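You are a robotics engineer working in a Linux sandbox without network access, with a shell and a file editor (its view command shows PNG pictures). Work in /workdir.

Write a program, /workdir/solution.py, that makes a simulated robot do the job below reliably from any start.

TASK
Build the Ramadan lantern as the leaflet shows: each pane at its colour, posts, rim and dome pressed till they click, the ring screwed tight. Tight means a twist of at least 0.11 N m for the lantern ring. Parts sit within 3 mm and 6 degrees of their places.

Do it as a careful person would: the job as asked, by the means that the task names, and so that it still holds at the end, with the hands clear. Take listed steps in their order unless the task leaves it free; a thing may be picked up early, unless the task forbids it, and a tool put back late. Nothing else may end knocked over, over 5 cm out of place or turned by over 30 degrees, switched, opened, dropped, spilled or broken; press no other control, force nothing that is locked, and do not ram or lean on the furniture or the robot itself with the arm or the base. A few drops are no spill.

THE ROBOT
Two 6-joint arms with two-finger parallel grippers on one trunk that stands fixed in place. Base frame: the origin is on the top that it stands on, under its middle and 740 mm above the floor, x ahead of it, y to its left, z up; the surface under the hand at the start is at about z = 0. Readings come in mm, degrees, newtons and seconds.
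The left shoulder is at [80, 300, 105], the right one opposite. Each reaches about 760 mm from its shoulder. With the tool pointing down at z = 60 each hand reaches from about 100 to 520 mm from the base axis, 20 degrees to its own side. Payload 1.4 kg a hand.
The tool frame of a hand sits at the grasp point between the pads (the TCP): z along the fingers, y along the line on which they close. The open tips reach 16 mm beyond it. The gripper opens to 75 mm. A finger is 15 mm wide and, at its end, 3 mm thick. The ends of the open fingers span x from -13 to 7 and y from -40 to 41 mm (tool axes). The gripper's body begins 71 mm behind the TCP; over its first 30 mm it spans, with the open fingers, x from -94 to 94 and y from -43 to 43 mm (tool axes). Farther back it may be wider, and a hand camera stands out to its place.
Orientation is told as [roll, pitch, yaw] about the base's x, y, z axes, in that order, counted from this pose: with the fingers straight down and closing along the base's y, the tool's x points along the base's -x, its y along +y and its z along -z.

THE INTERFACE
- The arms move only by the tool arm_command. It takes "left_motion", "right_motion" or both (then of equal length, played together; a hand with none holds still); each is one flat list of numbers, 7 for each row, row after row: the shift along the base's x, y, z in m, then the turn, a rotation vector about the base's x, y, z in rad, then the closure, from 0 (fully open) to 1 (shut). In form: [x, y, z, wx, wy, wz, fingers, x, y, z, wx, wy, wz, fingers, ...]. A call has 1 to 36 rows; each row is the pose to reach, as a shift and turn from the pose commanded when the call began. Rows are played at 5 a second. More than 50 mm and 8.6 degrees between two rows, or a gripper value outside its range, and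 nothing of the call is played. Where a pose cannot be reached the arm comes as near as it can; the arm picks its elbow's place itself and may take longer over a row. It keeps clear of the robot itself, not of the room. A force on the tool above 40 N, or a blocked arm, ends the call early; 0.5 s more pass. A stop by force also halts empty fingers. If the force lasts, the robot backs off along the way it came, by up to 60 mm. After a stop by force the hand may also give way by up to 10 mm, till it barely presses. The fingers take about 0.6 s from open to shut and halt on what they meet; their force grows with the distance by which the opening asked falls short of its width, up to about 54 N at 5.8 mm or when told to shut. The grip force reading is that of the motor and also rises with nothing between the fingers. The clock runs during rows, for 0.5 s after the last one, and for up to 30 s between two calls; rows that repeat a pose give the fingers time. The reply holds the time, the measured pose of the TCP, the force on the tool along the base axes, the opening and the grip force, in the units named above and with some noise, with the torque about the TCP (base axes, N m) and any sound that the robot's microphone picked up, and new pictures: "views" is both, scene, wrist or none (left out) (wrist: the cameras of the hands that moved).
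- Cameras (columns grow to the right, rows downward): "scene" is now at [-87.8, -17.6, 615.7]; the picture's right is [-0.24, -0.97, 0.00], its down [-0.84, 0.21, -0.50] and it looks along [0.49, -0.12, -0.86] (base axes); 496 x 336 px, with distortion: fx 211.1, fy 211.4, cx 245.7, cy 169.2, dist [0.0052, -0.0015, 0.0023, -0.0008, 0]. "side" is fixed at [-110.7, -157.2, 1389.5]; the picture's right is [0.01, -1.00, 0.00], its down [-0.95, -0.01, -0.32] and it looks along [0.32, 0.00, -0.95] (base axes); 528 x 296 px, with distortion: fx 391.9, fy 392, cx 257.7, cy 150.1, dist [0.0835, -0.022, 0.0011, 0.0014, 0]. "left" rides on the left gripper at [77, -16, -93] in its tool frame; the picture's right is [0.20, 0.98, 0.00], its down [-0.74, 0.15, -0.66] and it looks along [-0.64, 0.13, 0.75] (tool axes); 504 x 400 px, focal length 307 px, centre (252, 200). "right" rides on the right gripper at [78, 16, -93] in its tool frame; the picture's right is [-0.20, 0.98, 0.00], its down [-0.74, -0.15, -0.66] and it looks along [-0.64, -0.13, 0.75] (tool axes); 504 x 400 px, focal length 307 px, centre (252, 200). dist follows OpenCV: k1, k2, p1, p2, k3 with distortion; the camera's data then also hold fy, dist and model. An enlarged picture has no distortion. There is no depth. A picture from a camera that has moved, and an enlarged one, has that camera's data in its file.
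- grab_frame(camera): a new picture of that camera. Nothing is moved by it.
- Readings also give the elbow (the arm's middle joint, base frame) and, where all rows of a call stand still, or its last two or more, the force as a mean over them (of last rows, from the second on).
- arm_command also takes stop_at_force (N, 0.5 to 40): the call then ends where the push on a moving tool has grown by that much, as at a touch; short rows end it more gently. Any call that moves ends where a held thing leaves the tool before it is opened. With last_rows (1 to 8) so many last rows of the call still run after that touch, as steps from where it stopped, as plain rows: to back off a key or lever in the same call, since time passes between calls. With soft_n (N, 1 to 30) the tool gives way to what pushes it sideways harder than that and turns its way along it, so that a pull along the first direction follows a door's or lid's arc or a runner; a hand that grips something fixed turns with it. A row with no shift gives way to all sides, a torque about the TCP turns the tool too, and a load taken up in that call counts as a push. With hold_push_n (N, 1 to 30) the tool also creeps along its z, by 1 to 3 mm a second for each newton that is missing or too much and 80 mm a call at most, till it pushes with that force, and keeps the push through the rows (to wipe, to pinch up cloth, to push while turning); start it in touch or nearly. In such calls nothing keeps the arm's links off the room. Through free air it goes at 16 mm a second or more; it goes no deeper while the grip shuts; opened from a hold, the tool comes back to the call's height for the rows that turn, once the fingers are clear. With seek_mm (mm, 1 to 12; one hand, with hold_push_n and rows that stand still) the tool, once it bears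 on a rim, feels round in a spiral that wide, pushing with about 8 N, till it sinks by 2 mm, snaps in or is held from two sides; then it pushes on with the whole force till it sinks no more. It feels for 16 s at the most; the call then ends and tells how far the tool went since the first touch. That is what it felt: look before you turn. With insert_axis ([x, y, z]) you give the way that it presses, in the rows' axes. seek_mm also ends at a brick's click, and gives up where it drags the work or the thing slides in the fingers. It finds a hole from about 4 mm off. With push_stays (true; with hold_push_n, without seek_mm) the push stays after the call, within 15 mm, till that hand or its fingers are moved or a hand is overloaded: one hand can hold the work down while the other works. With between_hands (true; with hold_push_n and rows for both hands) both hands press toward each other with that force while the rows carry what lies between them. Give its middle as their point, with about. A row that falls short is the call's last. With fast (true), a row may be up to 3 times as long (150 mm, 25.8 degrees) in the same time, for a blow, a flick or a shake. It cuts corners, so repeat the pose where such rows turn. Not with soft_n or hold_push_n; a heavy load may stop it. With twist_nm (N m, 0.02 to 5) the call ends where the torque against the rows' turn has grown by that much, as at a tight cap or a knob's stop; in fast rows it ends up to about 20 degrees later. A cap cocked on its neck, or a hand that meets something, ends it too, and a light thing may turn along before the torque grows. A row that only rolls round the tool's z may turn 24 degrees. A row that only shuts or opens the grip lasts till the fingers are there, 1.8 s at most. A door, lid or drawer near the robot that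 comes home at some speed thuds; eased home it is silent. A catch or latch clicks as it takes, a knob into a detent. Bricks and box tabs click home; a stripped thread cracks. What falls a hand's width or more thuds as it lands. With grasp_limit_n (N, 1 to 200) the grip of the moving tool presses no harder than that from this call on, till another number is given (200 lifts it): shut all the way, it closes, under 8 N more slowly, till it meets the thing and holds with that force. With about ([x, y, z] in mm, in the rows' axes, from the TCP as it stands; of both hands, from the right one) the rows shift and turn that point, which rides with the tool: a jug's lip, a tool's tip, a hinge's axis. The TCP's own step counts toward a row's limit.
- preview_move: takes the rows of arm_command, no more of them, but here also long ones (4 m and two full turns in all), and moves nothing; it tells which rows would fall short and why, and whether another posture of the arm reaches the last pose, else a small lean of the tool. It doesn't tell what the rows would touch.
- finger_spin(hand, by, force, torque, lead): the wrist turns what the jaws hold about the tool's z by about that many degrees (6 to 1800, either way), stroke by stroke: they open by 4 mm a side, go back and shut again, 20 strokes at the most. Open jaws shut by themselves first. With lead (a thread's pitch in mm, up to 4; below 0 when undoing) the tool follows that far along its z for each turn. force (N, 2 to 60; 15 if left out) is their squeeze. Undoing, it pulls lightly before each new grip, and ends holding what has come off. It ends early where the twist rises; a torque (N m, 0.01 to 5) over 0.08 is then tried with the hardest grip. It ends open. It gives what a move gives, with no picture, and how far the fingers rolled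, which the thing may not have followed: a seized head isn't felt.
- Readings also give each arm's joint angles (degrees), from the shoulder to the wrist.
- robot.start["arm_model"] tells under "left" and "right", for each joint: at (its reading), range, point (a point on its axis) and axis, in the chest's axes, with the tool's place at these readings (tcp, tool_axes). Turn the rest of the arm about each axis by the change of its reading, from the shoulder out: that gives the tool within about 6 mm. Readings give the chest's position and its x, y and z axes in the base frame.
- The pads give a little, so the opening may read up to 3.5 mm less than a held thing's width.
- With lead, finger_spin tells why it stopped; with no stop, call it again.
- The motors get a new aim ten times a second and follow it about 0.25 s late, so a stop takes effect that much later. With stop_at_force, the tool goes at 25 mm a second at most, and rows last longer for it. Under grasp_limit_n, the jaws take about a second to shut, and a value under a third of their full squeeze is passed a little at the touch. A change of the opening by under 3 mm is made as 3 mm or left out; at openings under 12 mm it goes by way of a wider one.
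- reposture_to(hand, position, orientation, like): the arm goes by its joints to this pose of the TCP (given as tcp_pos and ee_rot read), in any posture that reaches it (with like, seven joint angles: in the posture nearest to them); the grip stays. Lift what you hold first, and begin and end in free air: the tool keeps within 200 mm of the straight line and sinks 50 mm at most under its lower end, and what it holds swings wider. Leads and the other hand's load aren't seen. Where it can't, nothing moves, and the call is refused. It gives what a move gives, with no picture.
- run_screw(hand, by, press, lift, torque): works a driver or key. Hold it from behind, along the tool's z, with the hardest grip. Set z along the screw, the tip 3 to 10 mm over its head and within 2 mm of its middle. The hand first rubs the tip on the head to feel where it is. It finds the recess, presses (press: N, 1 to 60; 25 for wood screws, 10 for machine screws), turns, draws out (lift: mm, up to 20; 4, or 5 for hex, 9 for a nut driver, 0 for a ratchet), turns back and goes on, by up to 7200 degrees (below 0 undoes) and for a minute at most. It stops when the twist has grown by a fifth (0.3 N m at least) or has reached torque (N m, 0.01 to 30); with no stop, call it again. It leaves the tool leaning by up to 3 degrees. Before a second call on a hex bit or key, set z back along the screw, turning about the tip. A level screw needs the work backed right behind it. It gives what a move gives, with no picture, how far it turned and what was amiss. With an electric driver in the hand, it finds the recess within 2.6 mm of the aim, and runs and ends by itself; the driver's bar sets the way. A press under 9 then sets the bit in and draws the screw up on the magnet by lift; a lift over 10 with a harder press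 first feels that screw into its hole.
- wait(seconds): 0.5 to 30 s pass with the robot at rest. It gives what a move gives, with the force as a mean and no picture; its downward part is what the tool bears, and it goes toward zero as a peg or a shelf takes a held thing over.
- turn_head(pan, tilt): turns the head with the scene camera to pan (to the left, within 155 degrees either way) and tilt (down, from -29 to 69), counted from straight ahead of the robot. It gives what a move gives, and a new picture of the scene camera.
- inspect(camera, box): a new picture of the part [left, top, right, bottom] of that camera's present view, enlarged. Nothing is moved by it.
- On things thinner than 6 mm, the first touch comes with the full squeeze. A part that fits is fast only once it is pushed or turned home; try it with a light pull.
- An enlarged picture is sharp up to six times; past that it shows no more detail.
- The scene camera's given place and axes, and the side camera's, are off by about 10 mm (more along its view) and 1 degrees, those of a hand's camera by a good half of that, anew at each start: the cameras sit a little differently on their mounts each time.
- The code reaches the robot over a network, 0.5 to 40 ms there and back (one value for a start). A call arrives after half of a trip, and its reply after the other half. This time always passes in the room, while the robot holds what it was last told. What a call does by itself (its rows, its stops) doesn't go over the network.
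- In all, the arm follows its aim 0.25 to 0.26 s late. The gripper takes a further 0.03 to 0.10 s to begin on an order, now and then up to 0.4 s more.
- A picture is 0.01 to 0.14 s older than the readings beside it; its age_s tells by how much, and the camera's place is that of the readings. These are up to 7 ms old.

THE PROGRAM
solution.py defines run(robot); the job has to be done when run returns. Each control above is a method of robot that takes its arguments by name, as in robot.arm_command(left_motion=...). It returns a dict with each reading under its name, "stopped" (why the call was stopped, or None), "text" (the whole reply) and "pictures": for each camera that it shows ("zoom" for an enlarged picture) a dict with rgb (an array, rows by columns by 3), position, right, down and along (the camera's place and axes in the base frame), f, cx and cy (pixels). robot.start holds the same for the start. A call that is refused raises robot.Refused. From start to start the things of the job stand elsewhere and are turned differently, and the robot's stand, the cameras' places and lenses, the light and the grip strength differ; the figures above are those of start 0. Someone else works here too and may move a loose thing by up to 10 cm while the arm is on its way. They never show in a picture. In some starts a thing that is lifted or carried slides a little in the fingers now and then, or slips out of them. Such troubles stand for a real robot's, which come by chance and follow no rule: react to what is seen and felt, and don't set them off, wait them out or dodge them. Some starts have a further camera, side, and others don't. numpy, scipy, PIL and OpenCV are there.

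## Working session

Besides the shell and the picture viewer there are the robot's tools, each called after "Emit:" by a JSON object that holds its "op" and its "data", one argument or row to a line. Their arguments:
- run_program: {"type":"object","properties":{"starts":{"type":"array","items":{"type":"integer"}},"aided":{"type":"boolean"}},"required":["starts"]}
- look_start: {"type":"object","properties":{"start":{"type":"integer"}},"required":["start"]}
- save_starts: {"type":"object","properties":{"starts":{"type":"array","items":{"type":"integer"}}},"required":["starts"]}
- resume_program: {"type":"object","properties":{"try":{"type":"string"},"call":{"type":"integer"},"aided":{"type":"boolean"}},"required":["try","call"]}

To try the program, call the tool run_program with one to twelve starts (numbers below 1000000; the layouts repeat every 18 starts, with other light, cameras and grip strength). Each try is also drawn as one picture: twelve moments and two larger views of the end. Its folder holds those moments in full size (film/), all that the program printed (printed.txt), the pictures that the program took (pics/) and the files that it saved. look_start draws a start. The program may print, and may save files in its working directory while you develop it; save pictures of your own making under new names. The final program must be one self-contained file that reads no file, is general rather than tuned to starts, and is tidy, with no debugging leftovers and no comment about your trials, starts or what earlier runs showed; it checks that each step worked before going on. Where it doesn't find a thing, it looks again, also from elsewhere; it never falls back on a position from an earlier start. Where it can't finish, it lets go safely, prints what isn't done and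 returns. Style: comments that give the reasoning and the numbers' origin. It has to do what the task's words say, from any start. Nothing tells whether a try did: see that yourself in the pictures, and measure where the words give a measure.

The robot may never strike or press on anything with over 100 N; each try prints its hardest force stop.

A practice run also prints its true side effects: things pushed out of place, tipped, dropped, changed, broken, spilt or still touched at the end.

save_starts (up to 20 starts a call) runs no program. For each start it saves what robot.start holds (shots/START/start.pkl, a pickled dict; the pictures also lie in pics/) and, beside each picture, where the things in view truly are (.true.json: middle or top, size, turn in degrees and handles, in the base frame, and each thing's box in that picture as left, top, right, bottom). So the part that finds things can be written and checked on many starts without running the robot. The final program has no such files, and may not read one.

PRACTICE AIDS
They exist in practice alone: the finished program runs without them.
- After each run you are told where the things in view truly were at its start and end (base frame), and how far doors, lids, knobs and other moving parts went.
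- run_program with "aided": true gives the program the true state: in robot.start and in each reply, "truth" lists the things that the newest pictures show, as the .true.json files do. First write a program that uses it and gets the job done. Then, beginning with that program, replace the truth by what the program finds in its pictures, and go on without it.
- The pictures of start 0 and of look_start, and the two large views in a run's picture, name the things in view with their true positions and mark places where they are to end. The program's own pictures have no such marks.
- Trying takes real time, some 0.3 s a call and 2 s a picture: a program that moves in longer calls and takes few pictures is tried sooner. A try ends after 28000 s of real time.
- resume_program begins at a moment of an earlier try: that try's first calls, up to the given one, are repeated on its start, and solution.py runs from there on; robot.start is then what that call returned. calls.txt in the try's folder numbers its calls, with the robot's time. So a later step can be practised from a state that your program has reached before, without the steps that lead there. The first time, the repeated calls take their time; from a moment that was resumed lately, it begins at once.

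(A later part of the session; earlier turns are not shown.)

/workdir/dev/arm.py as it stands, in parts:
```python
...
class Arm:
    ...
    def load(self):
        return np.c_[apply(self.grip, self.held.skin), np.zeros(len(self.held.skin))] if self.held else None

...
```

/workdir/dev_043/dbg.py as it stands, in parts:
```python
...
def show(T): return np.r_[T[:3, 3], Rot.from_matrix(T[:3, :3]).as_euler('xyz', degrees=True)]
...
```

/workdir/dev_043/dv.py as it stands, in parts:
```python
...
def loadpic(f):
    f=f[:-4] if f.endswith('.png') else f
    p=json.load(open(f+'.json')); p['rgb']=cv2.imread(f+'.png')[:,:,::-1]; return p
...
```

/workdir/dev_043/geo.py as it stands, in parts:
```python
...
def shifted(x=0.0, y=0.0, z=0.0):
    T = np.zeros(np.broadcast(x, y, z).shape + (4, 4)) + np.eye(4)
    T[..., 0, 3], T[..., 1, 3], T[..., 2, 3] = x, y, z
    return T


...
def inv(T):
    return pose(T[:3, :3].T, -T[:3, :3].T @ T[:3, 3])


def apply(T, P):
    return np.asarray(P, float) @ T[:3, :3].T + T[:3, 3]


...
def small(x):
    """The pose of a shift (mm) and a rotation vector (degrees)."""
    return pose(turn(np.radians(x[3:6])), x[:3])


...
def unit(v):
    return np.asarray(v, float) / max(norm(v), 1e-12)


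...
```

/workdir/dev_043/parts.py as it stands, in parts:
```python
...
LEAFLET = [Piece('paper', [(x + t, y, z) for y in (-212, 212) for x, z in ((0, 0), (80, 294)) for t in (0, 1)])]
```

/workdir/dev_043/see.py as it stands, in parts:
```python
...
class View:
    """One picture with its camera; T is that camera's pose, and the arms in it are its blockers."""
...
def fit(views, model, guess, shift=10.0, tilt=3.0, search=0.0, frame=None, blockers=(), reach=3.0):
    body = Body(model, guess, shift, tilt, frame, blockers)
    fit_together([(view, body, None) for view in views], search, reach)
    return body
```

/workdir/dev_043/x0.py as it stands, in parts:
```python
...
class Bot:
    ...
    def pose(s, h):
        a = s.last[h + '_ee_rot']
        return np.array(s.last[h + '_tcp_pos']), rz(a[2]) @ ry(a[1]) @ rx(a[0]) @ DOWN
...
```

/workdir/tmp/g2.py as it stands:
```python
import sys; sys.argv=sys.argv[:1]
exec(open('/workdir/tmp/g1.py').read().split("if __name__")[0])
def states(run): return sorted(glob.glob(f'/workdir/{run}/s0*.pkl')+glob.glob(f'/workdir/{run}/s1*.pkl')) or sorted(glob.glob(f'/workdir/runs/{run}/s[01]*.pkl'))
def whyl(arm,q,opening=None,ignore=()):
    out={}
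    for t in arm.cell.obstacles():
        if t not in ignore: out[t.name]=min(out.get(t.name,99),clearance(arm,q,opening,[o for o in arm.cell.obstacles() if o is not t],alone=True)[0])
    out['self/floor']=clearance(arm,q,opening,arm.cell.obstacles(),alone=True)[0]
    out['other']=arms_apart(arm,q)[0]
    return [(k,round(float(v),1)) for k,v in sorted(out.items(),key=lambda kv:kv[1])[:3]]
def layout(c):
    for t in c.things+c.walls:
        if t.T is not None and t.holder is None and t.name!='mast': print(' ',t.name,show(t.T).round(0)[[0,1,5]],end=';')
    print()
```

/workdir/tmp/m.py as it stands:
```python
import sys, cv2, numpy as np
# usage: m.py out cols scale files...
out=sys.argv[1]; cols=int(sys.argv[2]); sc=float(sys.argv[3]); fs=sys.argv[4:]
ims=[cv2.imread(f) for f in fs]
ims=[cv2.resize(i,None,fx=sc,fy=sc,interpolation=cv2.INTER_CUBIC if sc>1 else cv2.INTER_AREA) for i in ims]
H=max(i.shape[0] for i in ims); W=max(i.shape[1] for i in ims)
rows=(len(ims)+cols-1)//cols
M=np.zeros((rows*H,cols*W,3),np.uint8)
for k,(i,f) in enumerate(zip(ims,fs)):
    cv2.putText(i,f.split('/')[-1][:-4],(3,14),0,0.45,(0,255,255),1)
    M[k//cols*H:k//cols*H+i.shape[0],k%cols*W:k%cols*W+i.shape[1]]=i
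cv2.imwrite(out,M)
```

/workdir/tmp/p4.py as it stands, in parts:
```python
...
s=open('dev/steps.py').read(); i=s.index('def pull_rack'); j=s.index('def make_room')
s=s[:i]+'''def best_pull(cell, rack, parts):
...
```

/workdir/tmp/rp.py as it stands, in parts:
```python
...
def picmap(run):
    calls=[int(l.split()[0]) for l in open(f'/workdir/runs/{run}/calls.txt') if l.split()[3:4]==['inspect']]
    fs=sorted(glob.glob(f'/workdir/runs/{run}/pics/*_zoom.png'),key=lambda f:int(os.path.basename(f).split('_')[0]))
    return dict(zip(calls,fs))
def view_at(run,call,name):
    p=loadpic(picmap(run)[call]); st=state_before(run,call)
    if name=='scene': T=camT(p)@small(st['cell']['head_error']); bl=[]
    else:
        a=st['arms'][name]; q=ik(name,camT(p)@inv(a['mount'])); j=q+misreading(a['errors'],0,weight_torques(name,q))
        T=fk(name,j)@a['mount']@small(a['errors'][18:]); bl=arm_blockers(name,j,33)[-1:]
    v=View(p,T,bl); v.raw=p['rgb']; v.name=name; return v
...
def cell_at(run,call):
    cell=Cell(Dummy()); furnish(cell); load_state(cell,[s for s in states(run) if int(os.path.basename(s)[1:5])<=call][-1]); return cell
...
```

View /workdir/tmp/a.jpg

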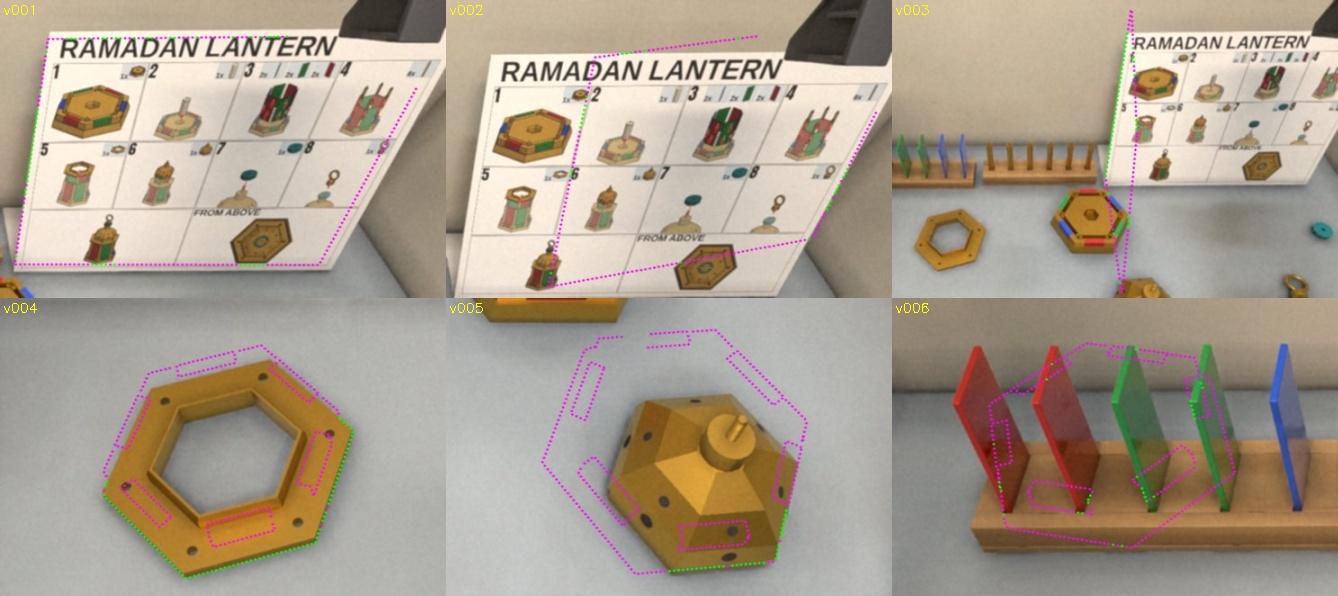

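```bash
cd /workdir && for f in runs/04[234]*/log.txt; do grep -m1 "see scene leaflet" $f | sed 's/.*leaflet//' | cut -c1-100; done | sort -k13 -n | awk '{print $(NF-2), $0}' | sort -n | head -8; grep -n "LEAFLET" -A3 dev/parts.py | head; cat > tmp/c7.py <<'E'
exec(open('/workdir/tmp/g2.py').read())
import time
cell=cell_at('044_start1016',2)
for run in sorted(os.path.basename(r) for r in glob.glob('/workdir/runs/04[234]_start*')):
    l=[l for l in open(f'/workdir/runs/{run}/log.txt') if 'see scene leaflet' in l][0]
    m=re.match(r'c(\d+) see (\w+) leaflet \[(.*?)\] \[(.*?)\] ([\d.]+) (\d+) #(\d+)@(\d+)',l)
    if float(m[5])>0.85: continue
    guess=P6(m[3])@inv(small(np.array(m[4].split(),float))); v=view_at(run,int(m[8]),'scene')
    out=[]
    for reach in (4,8,12,16,20,24,32):
        f=fit([v],LEAFLET,guess,12,(1.5,1.5,10),8,pose(p=guess[:3,3]),[],reach); g=fit([v],LEAFLET,f.T,12,(1.5,1.5,10),0,pose(p=guess[:3,3]),[],reach); out.append('%.2f>%.2f'%(f.share,g.share))
    print(run,m[5],*out,show(g.T).round(0))
E
python3 tmp/c7.py
```

```text
0.27  [457.7 -390.8 -0.7 -1.2 -1.7 -1.] [2.3 -2.1 -0.7 -1.1 -1.7 4.] 0.27 59 #1@15
0.57  [374.1 -387.5 -25.9 -0.8 -2 -2.3] [22.1 -10.8 -25.9 -0.9 -1.9 -4.8] 0.57 139 #1@15
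0.62  [393.1 -352.6 -24.9 -0.6 -2.2 -0.2] [17.5 -8.4 -24.9 -0.6 -2.2 -0.6] 0.62 153 #1@15
0.86  [444.4 -479.9 5.8 0.1 -0.1 -1.6] [-3.7 3.9 5.8 0.1 -0.1 3.9] 0.86 157 #1@15
0.92  [457.2 -436.2 -11.1 -0.3 -0.8 -1.] [9.9 -5.3 -11.1 -0.3 -0.8 1.1] 0.92 193 #1@15
0.96  [406.7 -267.4 -8.6 0.2 -0.3 -3.4] [7.4 -5.4 -8.6 0.2 -0.3 0.1] 0.96 236 #1@15
0.96  [418.7 -262.1 -10.9 0.4 -0 -2.7] [11.1 0.3 -10.9 0.4 -0 0.4] 0.96 230 #1@15
0.96  [422.1 -462.2 17.1 0.3 -1.1 -2.] [-18 4.8 17.1 0.4 -1.1 3.] 0.96 194 #1@15
72:LEAFLET = [Piece('paper', [(x + t, y, z) for y in (-212, 212) for x, z in ((0, 0), (80, 294)) for t in (0, 1)])]
73-
74-
042_start85 0.62 0.46>0.46 0.47>0.47 0.45>0.48 0.61>0.55 0.59>0.55 0.54>0.55 0.55>0.55 [ 389. -350.  -19.   -0.   -4.   -0.]
043_start1021 0.57 0.48>0.50 0.53>0.52 0.60>0.61 0.59>0.62 0.60>0.62 0.60>0.60 0.59>0.60 [ 375. -389.  -27.   -1.   -2.   -2.]
044_start1016 0.27 0.21>0.24 0.31>0.28 0.29>0.27 0.26>0.24 0.25>0.25 0.20>0.24 0.14>0.15 [ 475. -392.  -18.    0.   -2.    2.]
```

```bash
cd /workdir && python3 - <<'E'
import json,glob
for d in sorted(glob.glob('shots/*'),key=lambda s:int(s.split('/')[1]) if s.split('/')[1].isdigit() else -1):
    for f in glob.glob(d+'/**/*scene.true.json',recursive=True):
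        j=json.load(open(f)); T=j['things'] if isinstance(j,dict) else j
        for t in T:
            if 'leaflet' in t['name']: print(d,{k:v for k,v in t.items() if k not in('name','box')})
E
grep "see scene leaflet" runs/042_start80/log.txt runs/042_start85/log.txt runs/043_start1021/log.txt | cut -c1-160; python3 tmp/m.py tmp/a.jpg 3 1 runs/042_start85/v001.jpg runs/043_start1021/v001.jpg runs/042_start80/v001.jpg
```

```text
runs/042_start80/log.txt:c15 see scene leaflet [444 -348.5 3.6 0.1 -0.8 -0.] [-11.6 1.6 3.6 0.1 -0.8 2.1] 0.98 219 #1@15
runs/042_start80/log.txt:c47 see scene leaflet [432.6 -357.6 -0.9 -0.2 -0.4 -0.3] [1.4 -7.4 -0.9 -0.2 -0.4 2.3] 0.99 214 #12@47
runs/042_start80/log.txt:c97 see scene leaflet [430 -358.3 -1.1 -0.2 -0.2 -0.5] [-1.1 -8.3 -1.1 -0.2 -0.2 2.3] 0.99 211 #35@97
runs/042_start85/log.txt:c15 see scene leaflet [393.1 -352.6 -24.9 -0.6 -2.2 -0.2] [17.5 -8.4 -24.9 -0.6 -2.2 -0.6] 0.62 153 #1@15
runs/042_start85/log.txt:c16 see scene leaflet [513.7 -771.8 -2.5 -0.1 -1.7 42.3] [-0.6 1.2 -2.5 -0.1 -1.7 -2.] 0.44 42 #2@16
runs/042_start85/log.txt:c17 see scene leaflet [418.2 -571.5 2.4 0.1 0.9 42.] [-0 -0.2 2.4 0.1 0.9 -0.4] 0.15 16 #3@17
runs/042_start85/log.txt:c49 see scene leaflet [387.8 -358.4 1.1 -0.4 -0.4 0.1] [4.3 -6.2 1.1 -0.4 -0.4 -0.2] 0.90 189 #14@49
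runs/042_start85/log.txt:c95 see scene leaflet [389.1 -357.4 -8.2 -1.1 -1.7 -0.2] [5.6 -5.3 -8.2 -1.1 -1.7 -0.3] 0.71 152 #33@95
runs/042_start85/log.txt:c96 see scene leaflet [519.8 -774.3 2.6 -0.1 -1.6 47.7] [-9.5 0.6 2.6 -0.1 -1.6 -3.] 0.32 27 #34@96
runs/042_start85/log.txt:c117 see scene leaflet [382.6 -354.6 0.9 -0.6 -0.2 0.2] [-0.9 -2.6 0.9 -0.6 -0.2 0.1] 0.87 187 #43@117
runs/043_start1021/log.txt:c15 see scene leaflet [374.1 -387.5 -25.9 -0.8 -2 -2.3] [22.1 -10.8 -25.9 -0.9 -1.9 -4.8] 0.57 139 #1@15
runs/043_start1021/log.txt:c16 see scene leaflet [457.4 -802 -0.2 0.1 -1 38.7] [0.32 0.06 -0.21 0.05 -1.02 -1.68] 0.33 24 #2@16
runs/043_start1021/log.txt:c17 see scene leaflet [402 -609.3 0.9 -0.3 -0.1 38.1] [1.29 -0.44 0.91 -0.29 -0.11 -1.4] 0.18 21 #3@17
runs/043_start1021/log.txt:c49 see scene leaflet [387.7 -358.2 0.8 -0.4 -0.5 -0.] [4.3 -6.7 0.8 -0.4 -0.5 0.7] 0.99 201 #14@49
runs/043_start1021/log.txt:c96 see scene leaflet [382.7 -354 1.1 -0.6 -0.3 0.2] [-0.8 -2.7 1.1 -0.6 -0.3 1.1] 0.96 194 #34@96
```

View /workdir/tmp/a.jpg

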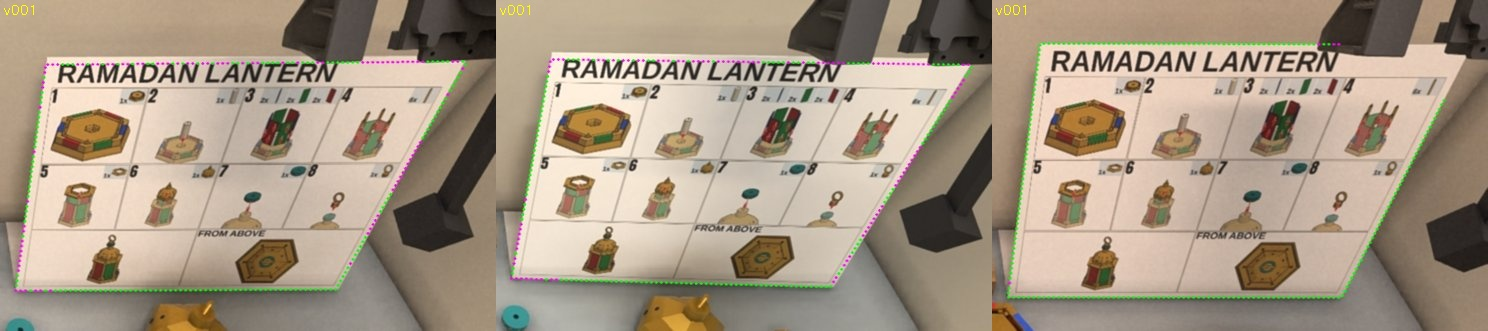

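```bash
cd /workdir && sed -n 60,145p dev/see.py; cat > tmp/c7.py <<'E'
exec(open('/workdir/tmp/g2.py').read())
for run in ('042_start85','043_start1021','044_start1016'):
    l=[l for l in open(f'/workdir/runs/{run}/log.txt') if 'see scene leaflet' in l][0]
    m=re.match(r'c(\d+) see (\w+) leaflet \[(.*?)\] \[(.*?)\] ([\d.]+) (\d+) #(\d+)@(\d+)',l)
    guess=P6(m[3])@inv(small(np.array(m[4].split(),float))); v=view_at(run,int(m[8]),'scene')
    for close in (0,1):
      if close:
        p=loadpic(picmap(run)[int(m[8])]); p['rgb']=cv2.morphologyEx(p['rgb'],cv2.MORPH_CLOSE,np.ones((11,11),np.uint8)); v=View(p,v.T,[])
      for back in (0,20,40):
        out=[]; g=shifted(*back*unit(v.o-apply(guess,(40,0,147))))@guess
        for reach in (4,8,12):
            f=fit([v],LEAFLET,g,12,(1.5,1.5,10),8,pose(p=g[:3,3]),[],reach); out.append('%.2f'%f.share)
        print(run,close,back,*out,show(f.T).round(0))
E
python3 tmp/c7.py
```

```text
# ---------------------------------------------------------------- pictures

def pale(u, v):
    return ramp(-np.abs(u - 0.08), -0.26, -0.17) * ramp(-np.abs(v - 0.1), -0.36, -0.25)


# How much a pixel looks like each material, from u = ln(R/G), v = ln(G/B) and l = ln(brightness), all
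# counted from the table's own grey. Brass has u 0.3 and v 0.9, wood 0.3 and 0.45; wax and the walls
# are only 0.2 warmer (u + v) than the table, and the leaflet's paper 0.12.
MATERIALS = {
    'gold': lambda u, v, l: ramp(v + 0.4 * u, 0.38, 0.78) * ramp(u, -0.35, -0.1) * ramp(v - u, -0.5, -0.1),
    'brass': lambda u, v, l: ramp(v - 0.5 * u, 0.3, 0.55) * ramp(u, -0.35, -0.1),
    'wood': lambda u, v, l: ramp(u + v, 0.25, 0.6) * ramp(u, 0.05, 0.15) * ramp(-np.abs(v - u - 0.15), -0.6, -0.3),
    'red': lambda u, v, l: ramp(u - 0.6 * v, 0.04, 0.55),
    'green': lambda u, v, l: ramp(-u, -0.04, 0.35) * ramp(v, 0.0, 0.2),
    'blue': lambda u, v, l: ramp(-v - 0.4 * u, -0.03, 0.5),
    'teal': lambda u, v, l: ramp(-u, 0.0, 0.3) * ramp(v, -0.5, -0.3) * ramp(-v, -0.5, -0.3),
    'wax': lambda u, v, l: ramp(u + v, -0.03, 0.2) * pale(u, v) * ramp(l, -1.1, -0.7),
    'white': lambda u, v, l: ramp(l, -0.3, 0.7) * pale(u, v),
    'pale': lambda u, v, l: pale(u, v),
    'paper': lambda u, v, l: ramp(u + v, 0.03, 0.1) * ramp(-u - v, -0.21, -0.14),
    'wall': lambda u, v, l: ramp(u + v, 0.13, 0.19) * ramp(-u - v, -0.5, -0.4),
    'table': lambda u, v, l: ramp(-np.abs(u + v - 0.02), -0.15, -0.09) * pale(u, v),
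    'glass': lambda u, v, l: np.max([MATERIALS[colour](u, v, l) for colour in ('red', 'green', 'blue')], 0),
    'gap': lambda u, v, l: 1 - MATERIALS['gold'](u, v, l),
    'bore': lambda u, v, l: ramp(-l, 0.3, 2.5),
    'dark': lambda u, v, l: ramp(-l, -0.1, 1.1) * ramp(-np.abs(u) - np.abs(v), -0.8, -0.5),
}
WAXY = ['wax', 'white']
TABLE_SPOTS = block(np.arange(80, 420, 10), np.arange(-400, 400, 10), (0,))


class View:
    """One picture with its camera; T is that camera's pose, and the arms in it are its blockers."""

    def __init__(self, pic, T, blockers=(), grey=(0.04, 0.05, 4.9)):
        self.place(T)
        self.blockers = list(blockers)
        self.f, self.c = float(pic['f']), np.array([pic['cx'], pic['cy']], float)
        self.rgb = cv2.GaussianBlur(np.asarray(pic['rgb'], np.float32), (0, 0), 0.8)
        self.h, self.w = self.rgb.shape[:2]
        logs = np.log(self.rgb + 3.0)
        uvl = np.dstack([logs[..., 0] - logs[..., 1], logs[..., 1] - logs[..., 2], logs.mean(2)])
        spots = self.project(TABLE_SPOTS)
        spots = spots[self.inside(spots)]
        seen = sample(uvl, spots) if len(spots) else np.zeros((0, 3))
        seen = seen[(np.abs(seen[:, :2] - 0.05).max(1) < 0.17) & (seen[:, 2] > 4.35)]
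        self.grey = np.median(seen, 0) if len(seen) > 40 else np.array(grey)
        self.uvl = (uvl - self.grey).astype(np.float16)
        self.maps = {}

    def place(self, T):
        self.T, self.o, self.R = T, T[:3, 3], T[:3, :3]

    def map(self, colour):
        if colour not in self.maps:
            self.maps[colour] = MATERIALS[colour.split()[0]](*np.moveaxis(self.uvl.astype(np.float32), 2, 0)).astype(np.float32)
        return self.maps[colour]

    def project(self, P):
        d = (np.asarray(P, float) - self.o) @ self.R
        return self.c + self.f * d[..., :2] / np.maximum(d[..., 2:], 1.0)

    def depth(self, P):
        return (np.asarray(P, float) - self.o) @ self.R[:, 2]

    def inside(self, uv, border=2):
        return (uv[..., 0] > border) & (uv[..., 0] < self.w - 1 - border) & \
               (uv[..., 1] > border) & (uv[..., 1] < self.h - 1 - border)

    def mask(self, clouds, grow=0):
        """Where the convex hulls of these point clouds lie in the picture."""
        m = np.zeros((self.h, self.w), np.uint8)
        for P in clouds:
            P = P[self.depth(P) > 5]
            if len(P) > 2:
                hull = cv2.convexHull(np.clip(self.project(P), -2e4, 2e4).astype(np.float32))
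                cv2.fillConvexPoly(m, np.round(hull * 8).astype(np.int32), 1, shift=3)
        if grow >= 1:
            k = 2 * int(grow) + 1
            m = cv2.dilate(m, cv2.getStructuringElement(cv2.MORPH_ELLIPSE, (k, k)))
        return m


042_start85 0 0 0.46 0.47 0.45 [ 379. -345.   -5.    1.    0.    1.]
042_start85 0 20 0.28 0.42 0.47 [ 377. -342.   -2.    2.    0.    1.]
042_start85 0 40 0.29 0.30 0.33 [ 361. -339.   20.    1.    0.    1.]
042_start85 1 0 0.27 0.23 0.22 [ 380. -348.   -7.   -0.   -1.    2.]
042_start85 1 20 0.22 0.26 0.22 [ 365. -338.   18.    1.    0.    4.]
042_start85 1 40 0.17 0.18 0.19 [ 357. -338.   26.    1.    1.    1.]
043_start1021 0 0 0.48 0.53 0.60 [ 374. -388.  -26.   -1.   -2.   -2.]
043_start1021 0 20 0.27 0.35 0.50 [ 360. -378.   -5.    1.    0.   -1.]
043_start1021 0 40 0.39 0.45 0.45 [ 338. -361.   26.    4.    2.    1.]
043_start1021 1 0 0.17 0.21 0.44 [ 366. -384.  -14.   -1.   -1.   -2.]
043_start1021 1 20 0.30 0.40 0.44 [ 360. -381.   -8.   -0.   -1.   -0.]
043_start1021 1 40 0.34 0.33 0.42 [ 341. -365.   23.    2.    1.    2.]
044_start1016 0 0 0.21 0.31 0.29 [ 459. -391.   -1.   -1.   -2.   -1.]
044_start1016 0 20 0.34 0.33 0.31 [ 431. -384.   13.   -1.   -1.   -1.]
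044_start1016 0 40 0.18 0.28 0.31 [ 421. -378.   18.   -0.   -1.    0.]
044_start1016 1 0 0.10 0.16 0.19 [ 445. -388.   12.   -1.   -1.   -4.]
044_start1016 1 20 0.25 0.24 0.20 [ 441. -386.   15.   -1.   -1.   -3.]
044_start1016 1 40 0.15 0.21 0.19 [ 426. -379.   23.   -0.   -0.   -1.]
```

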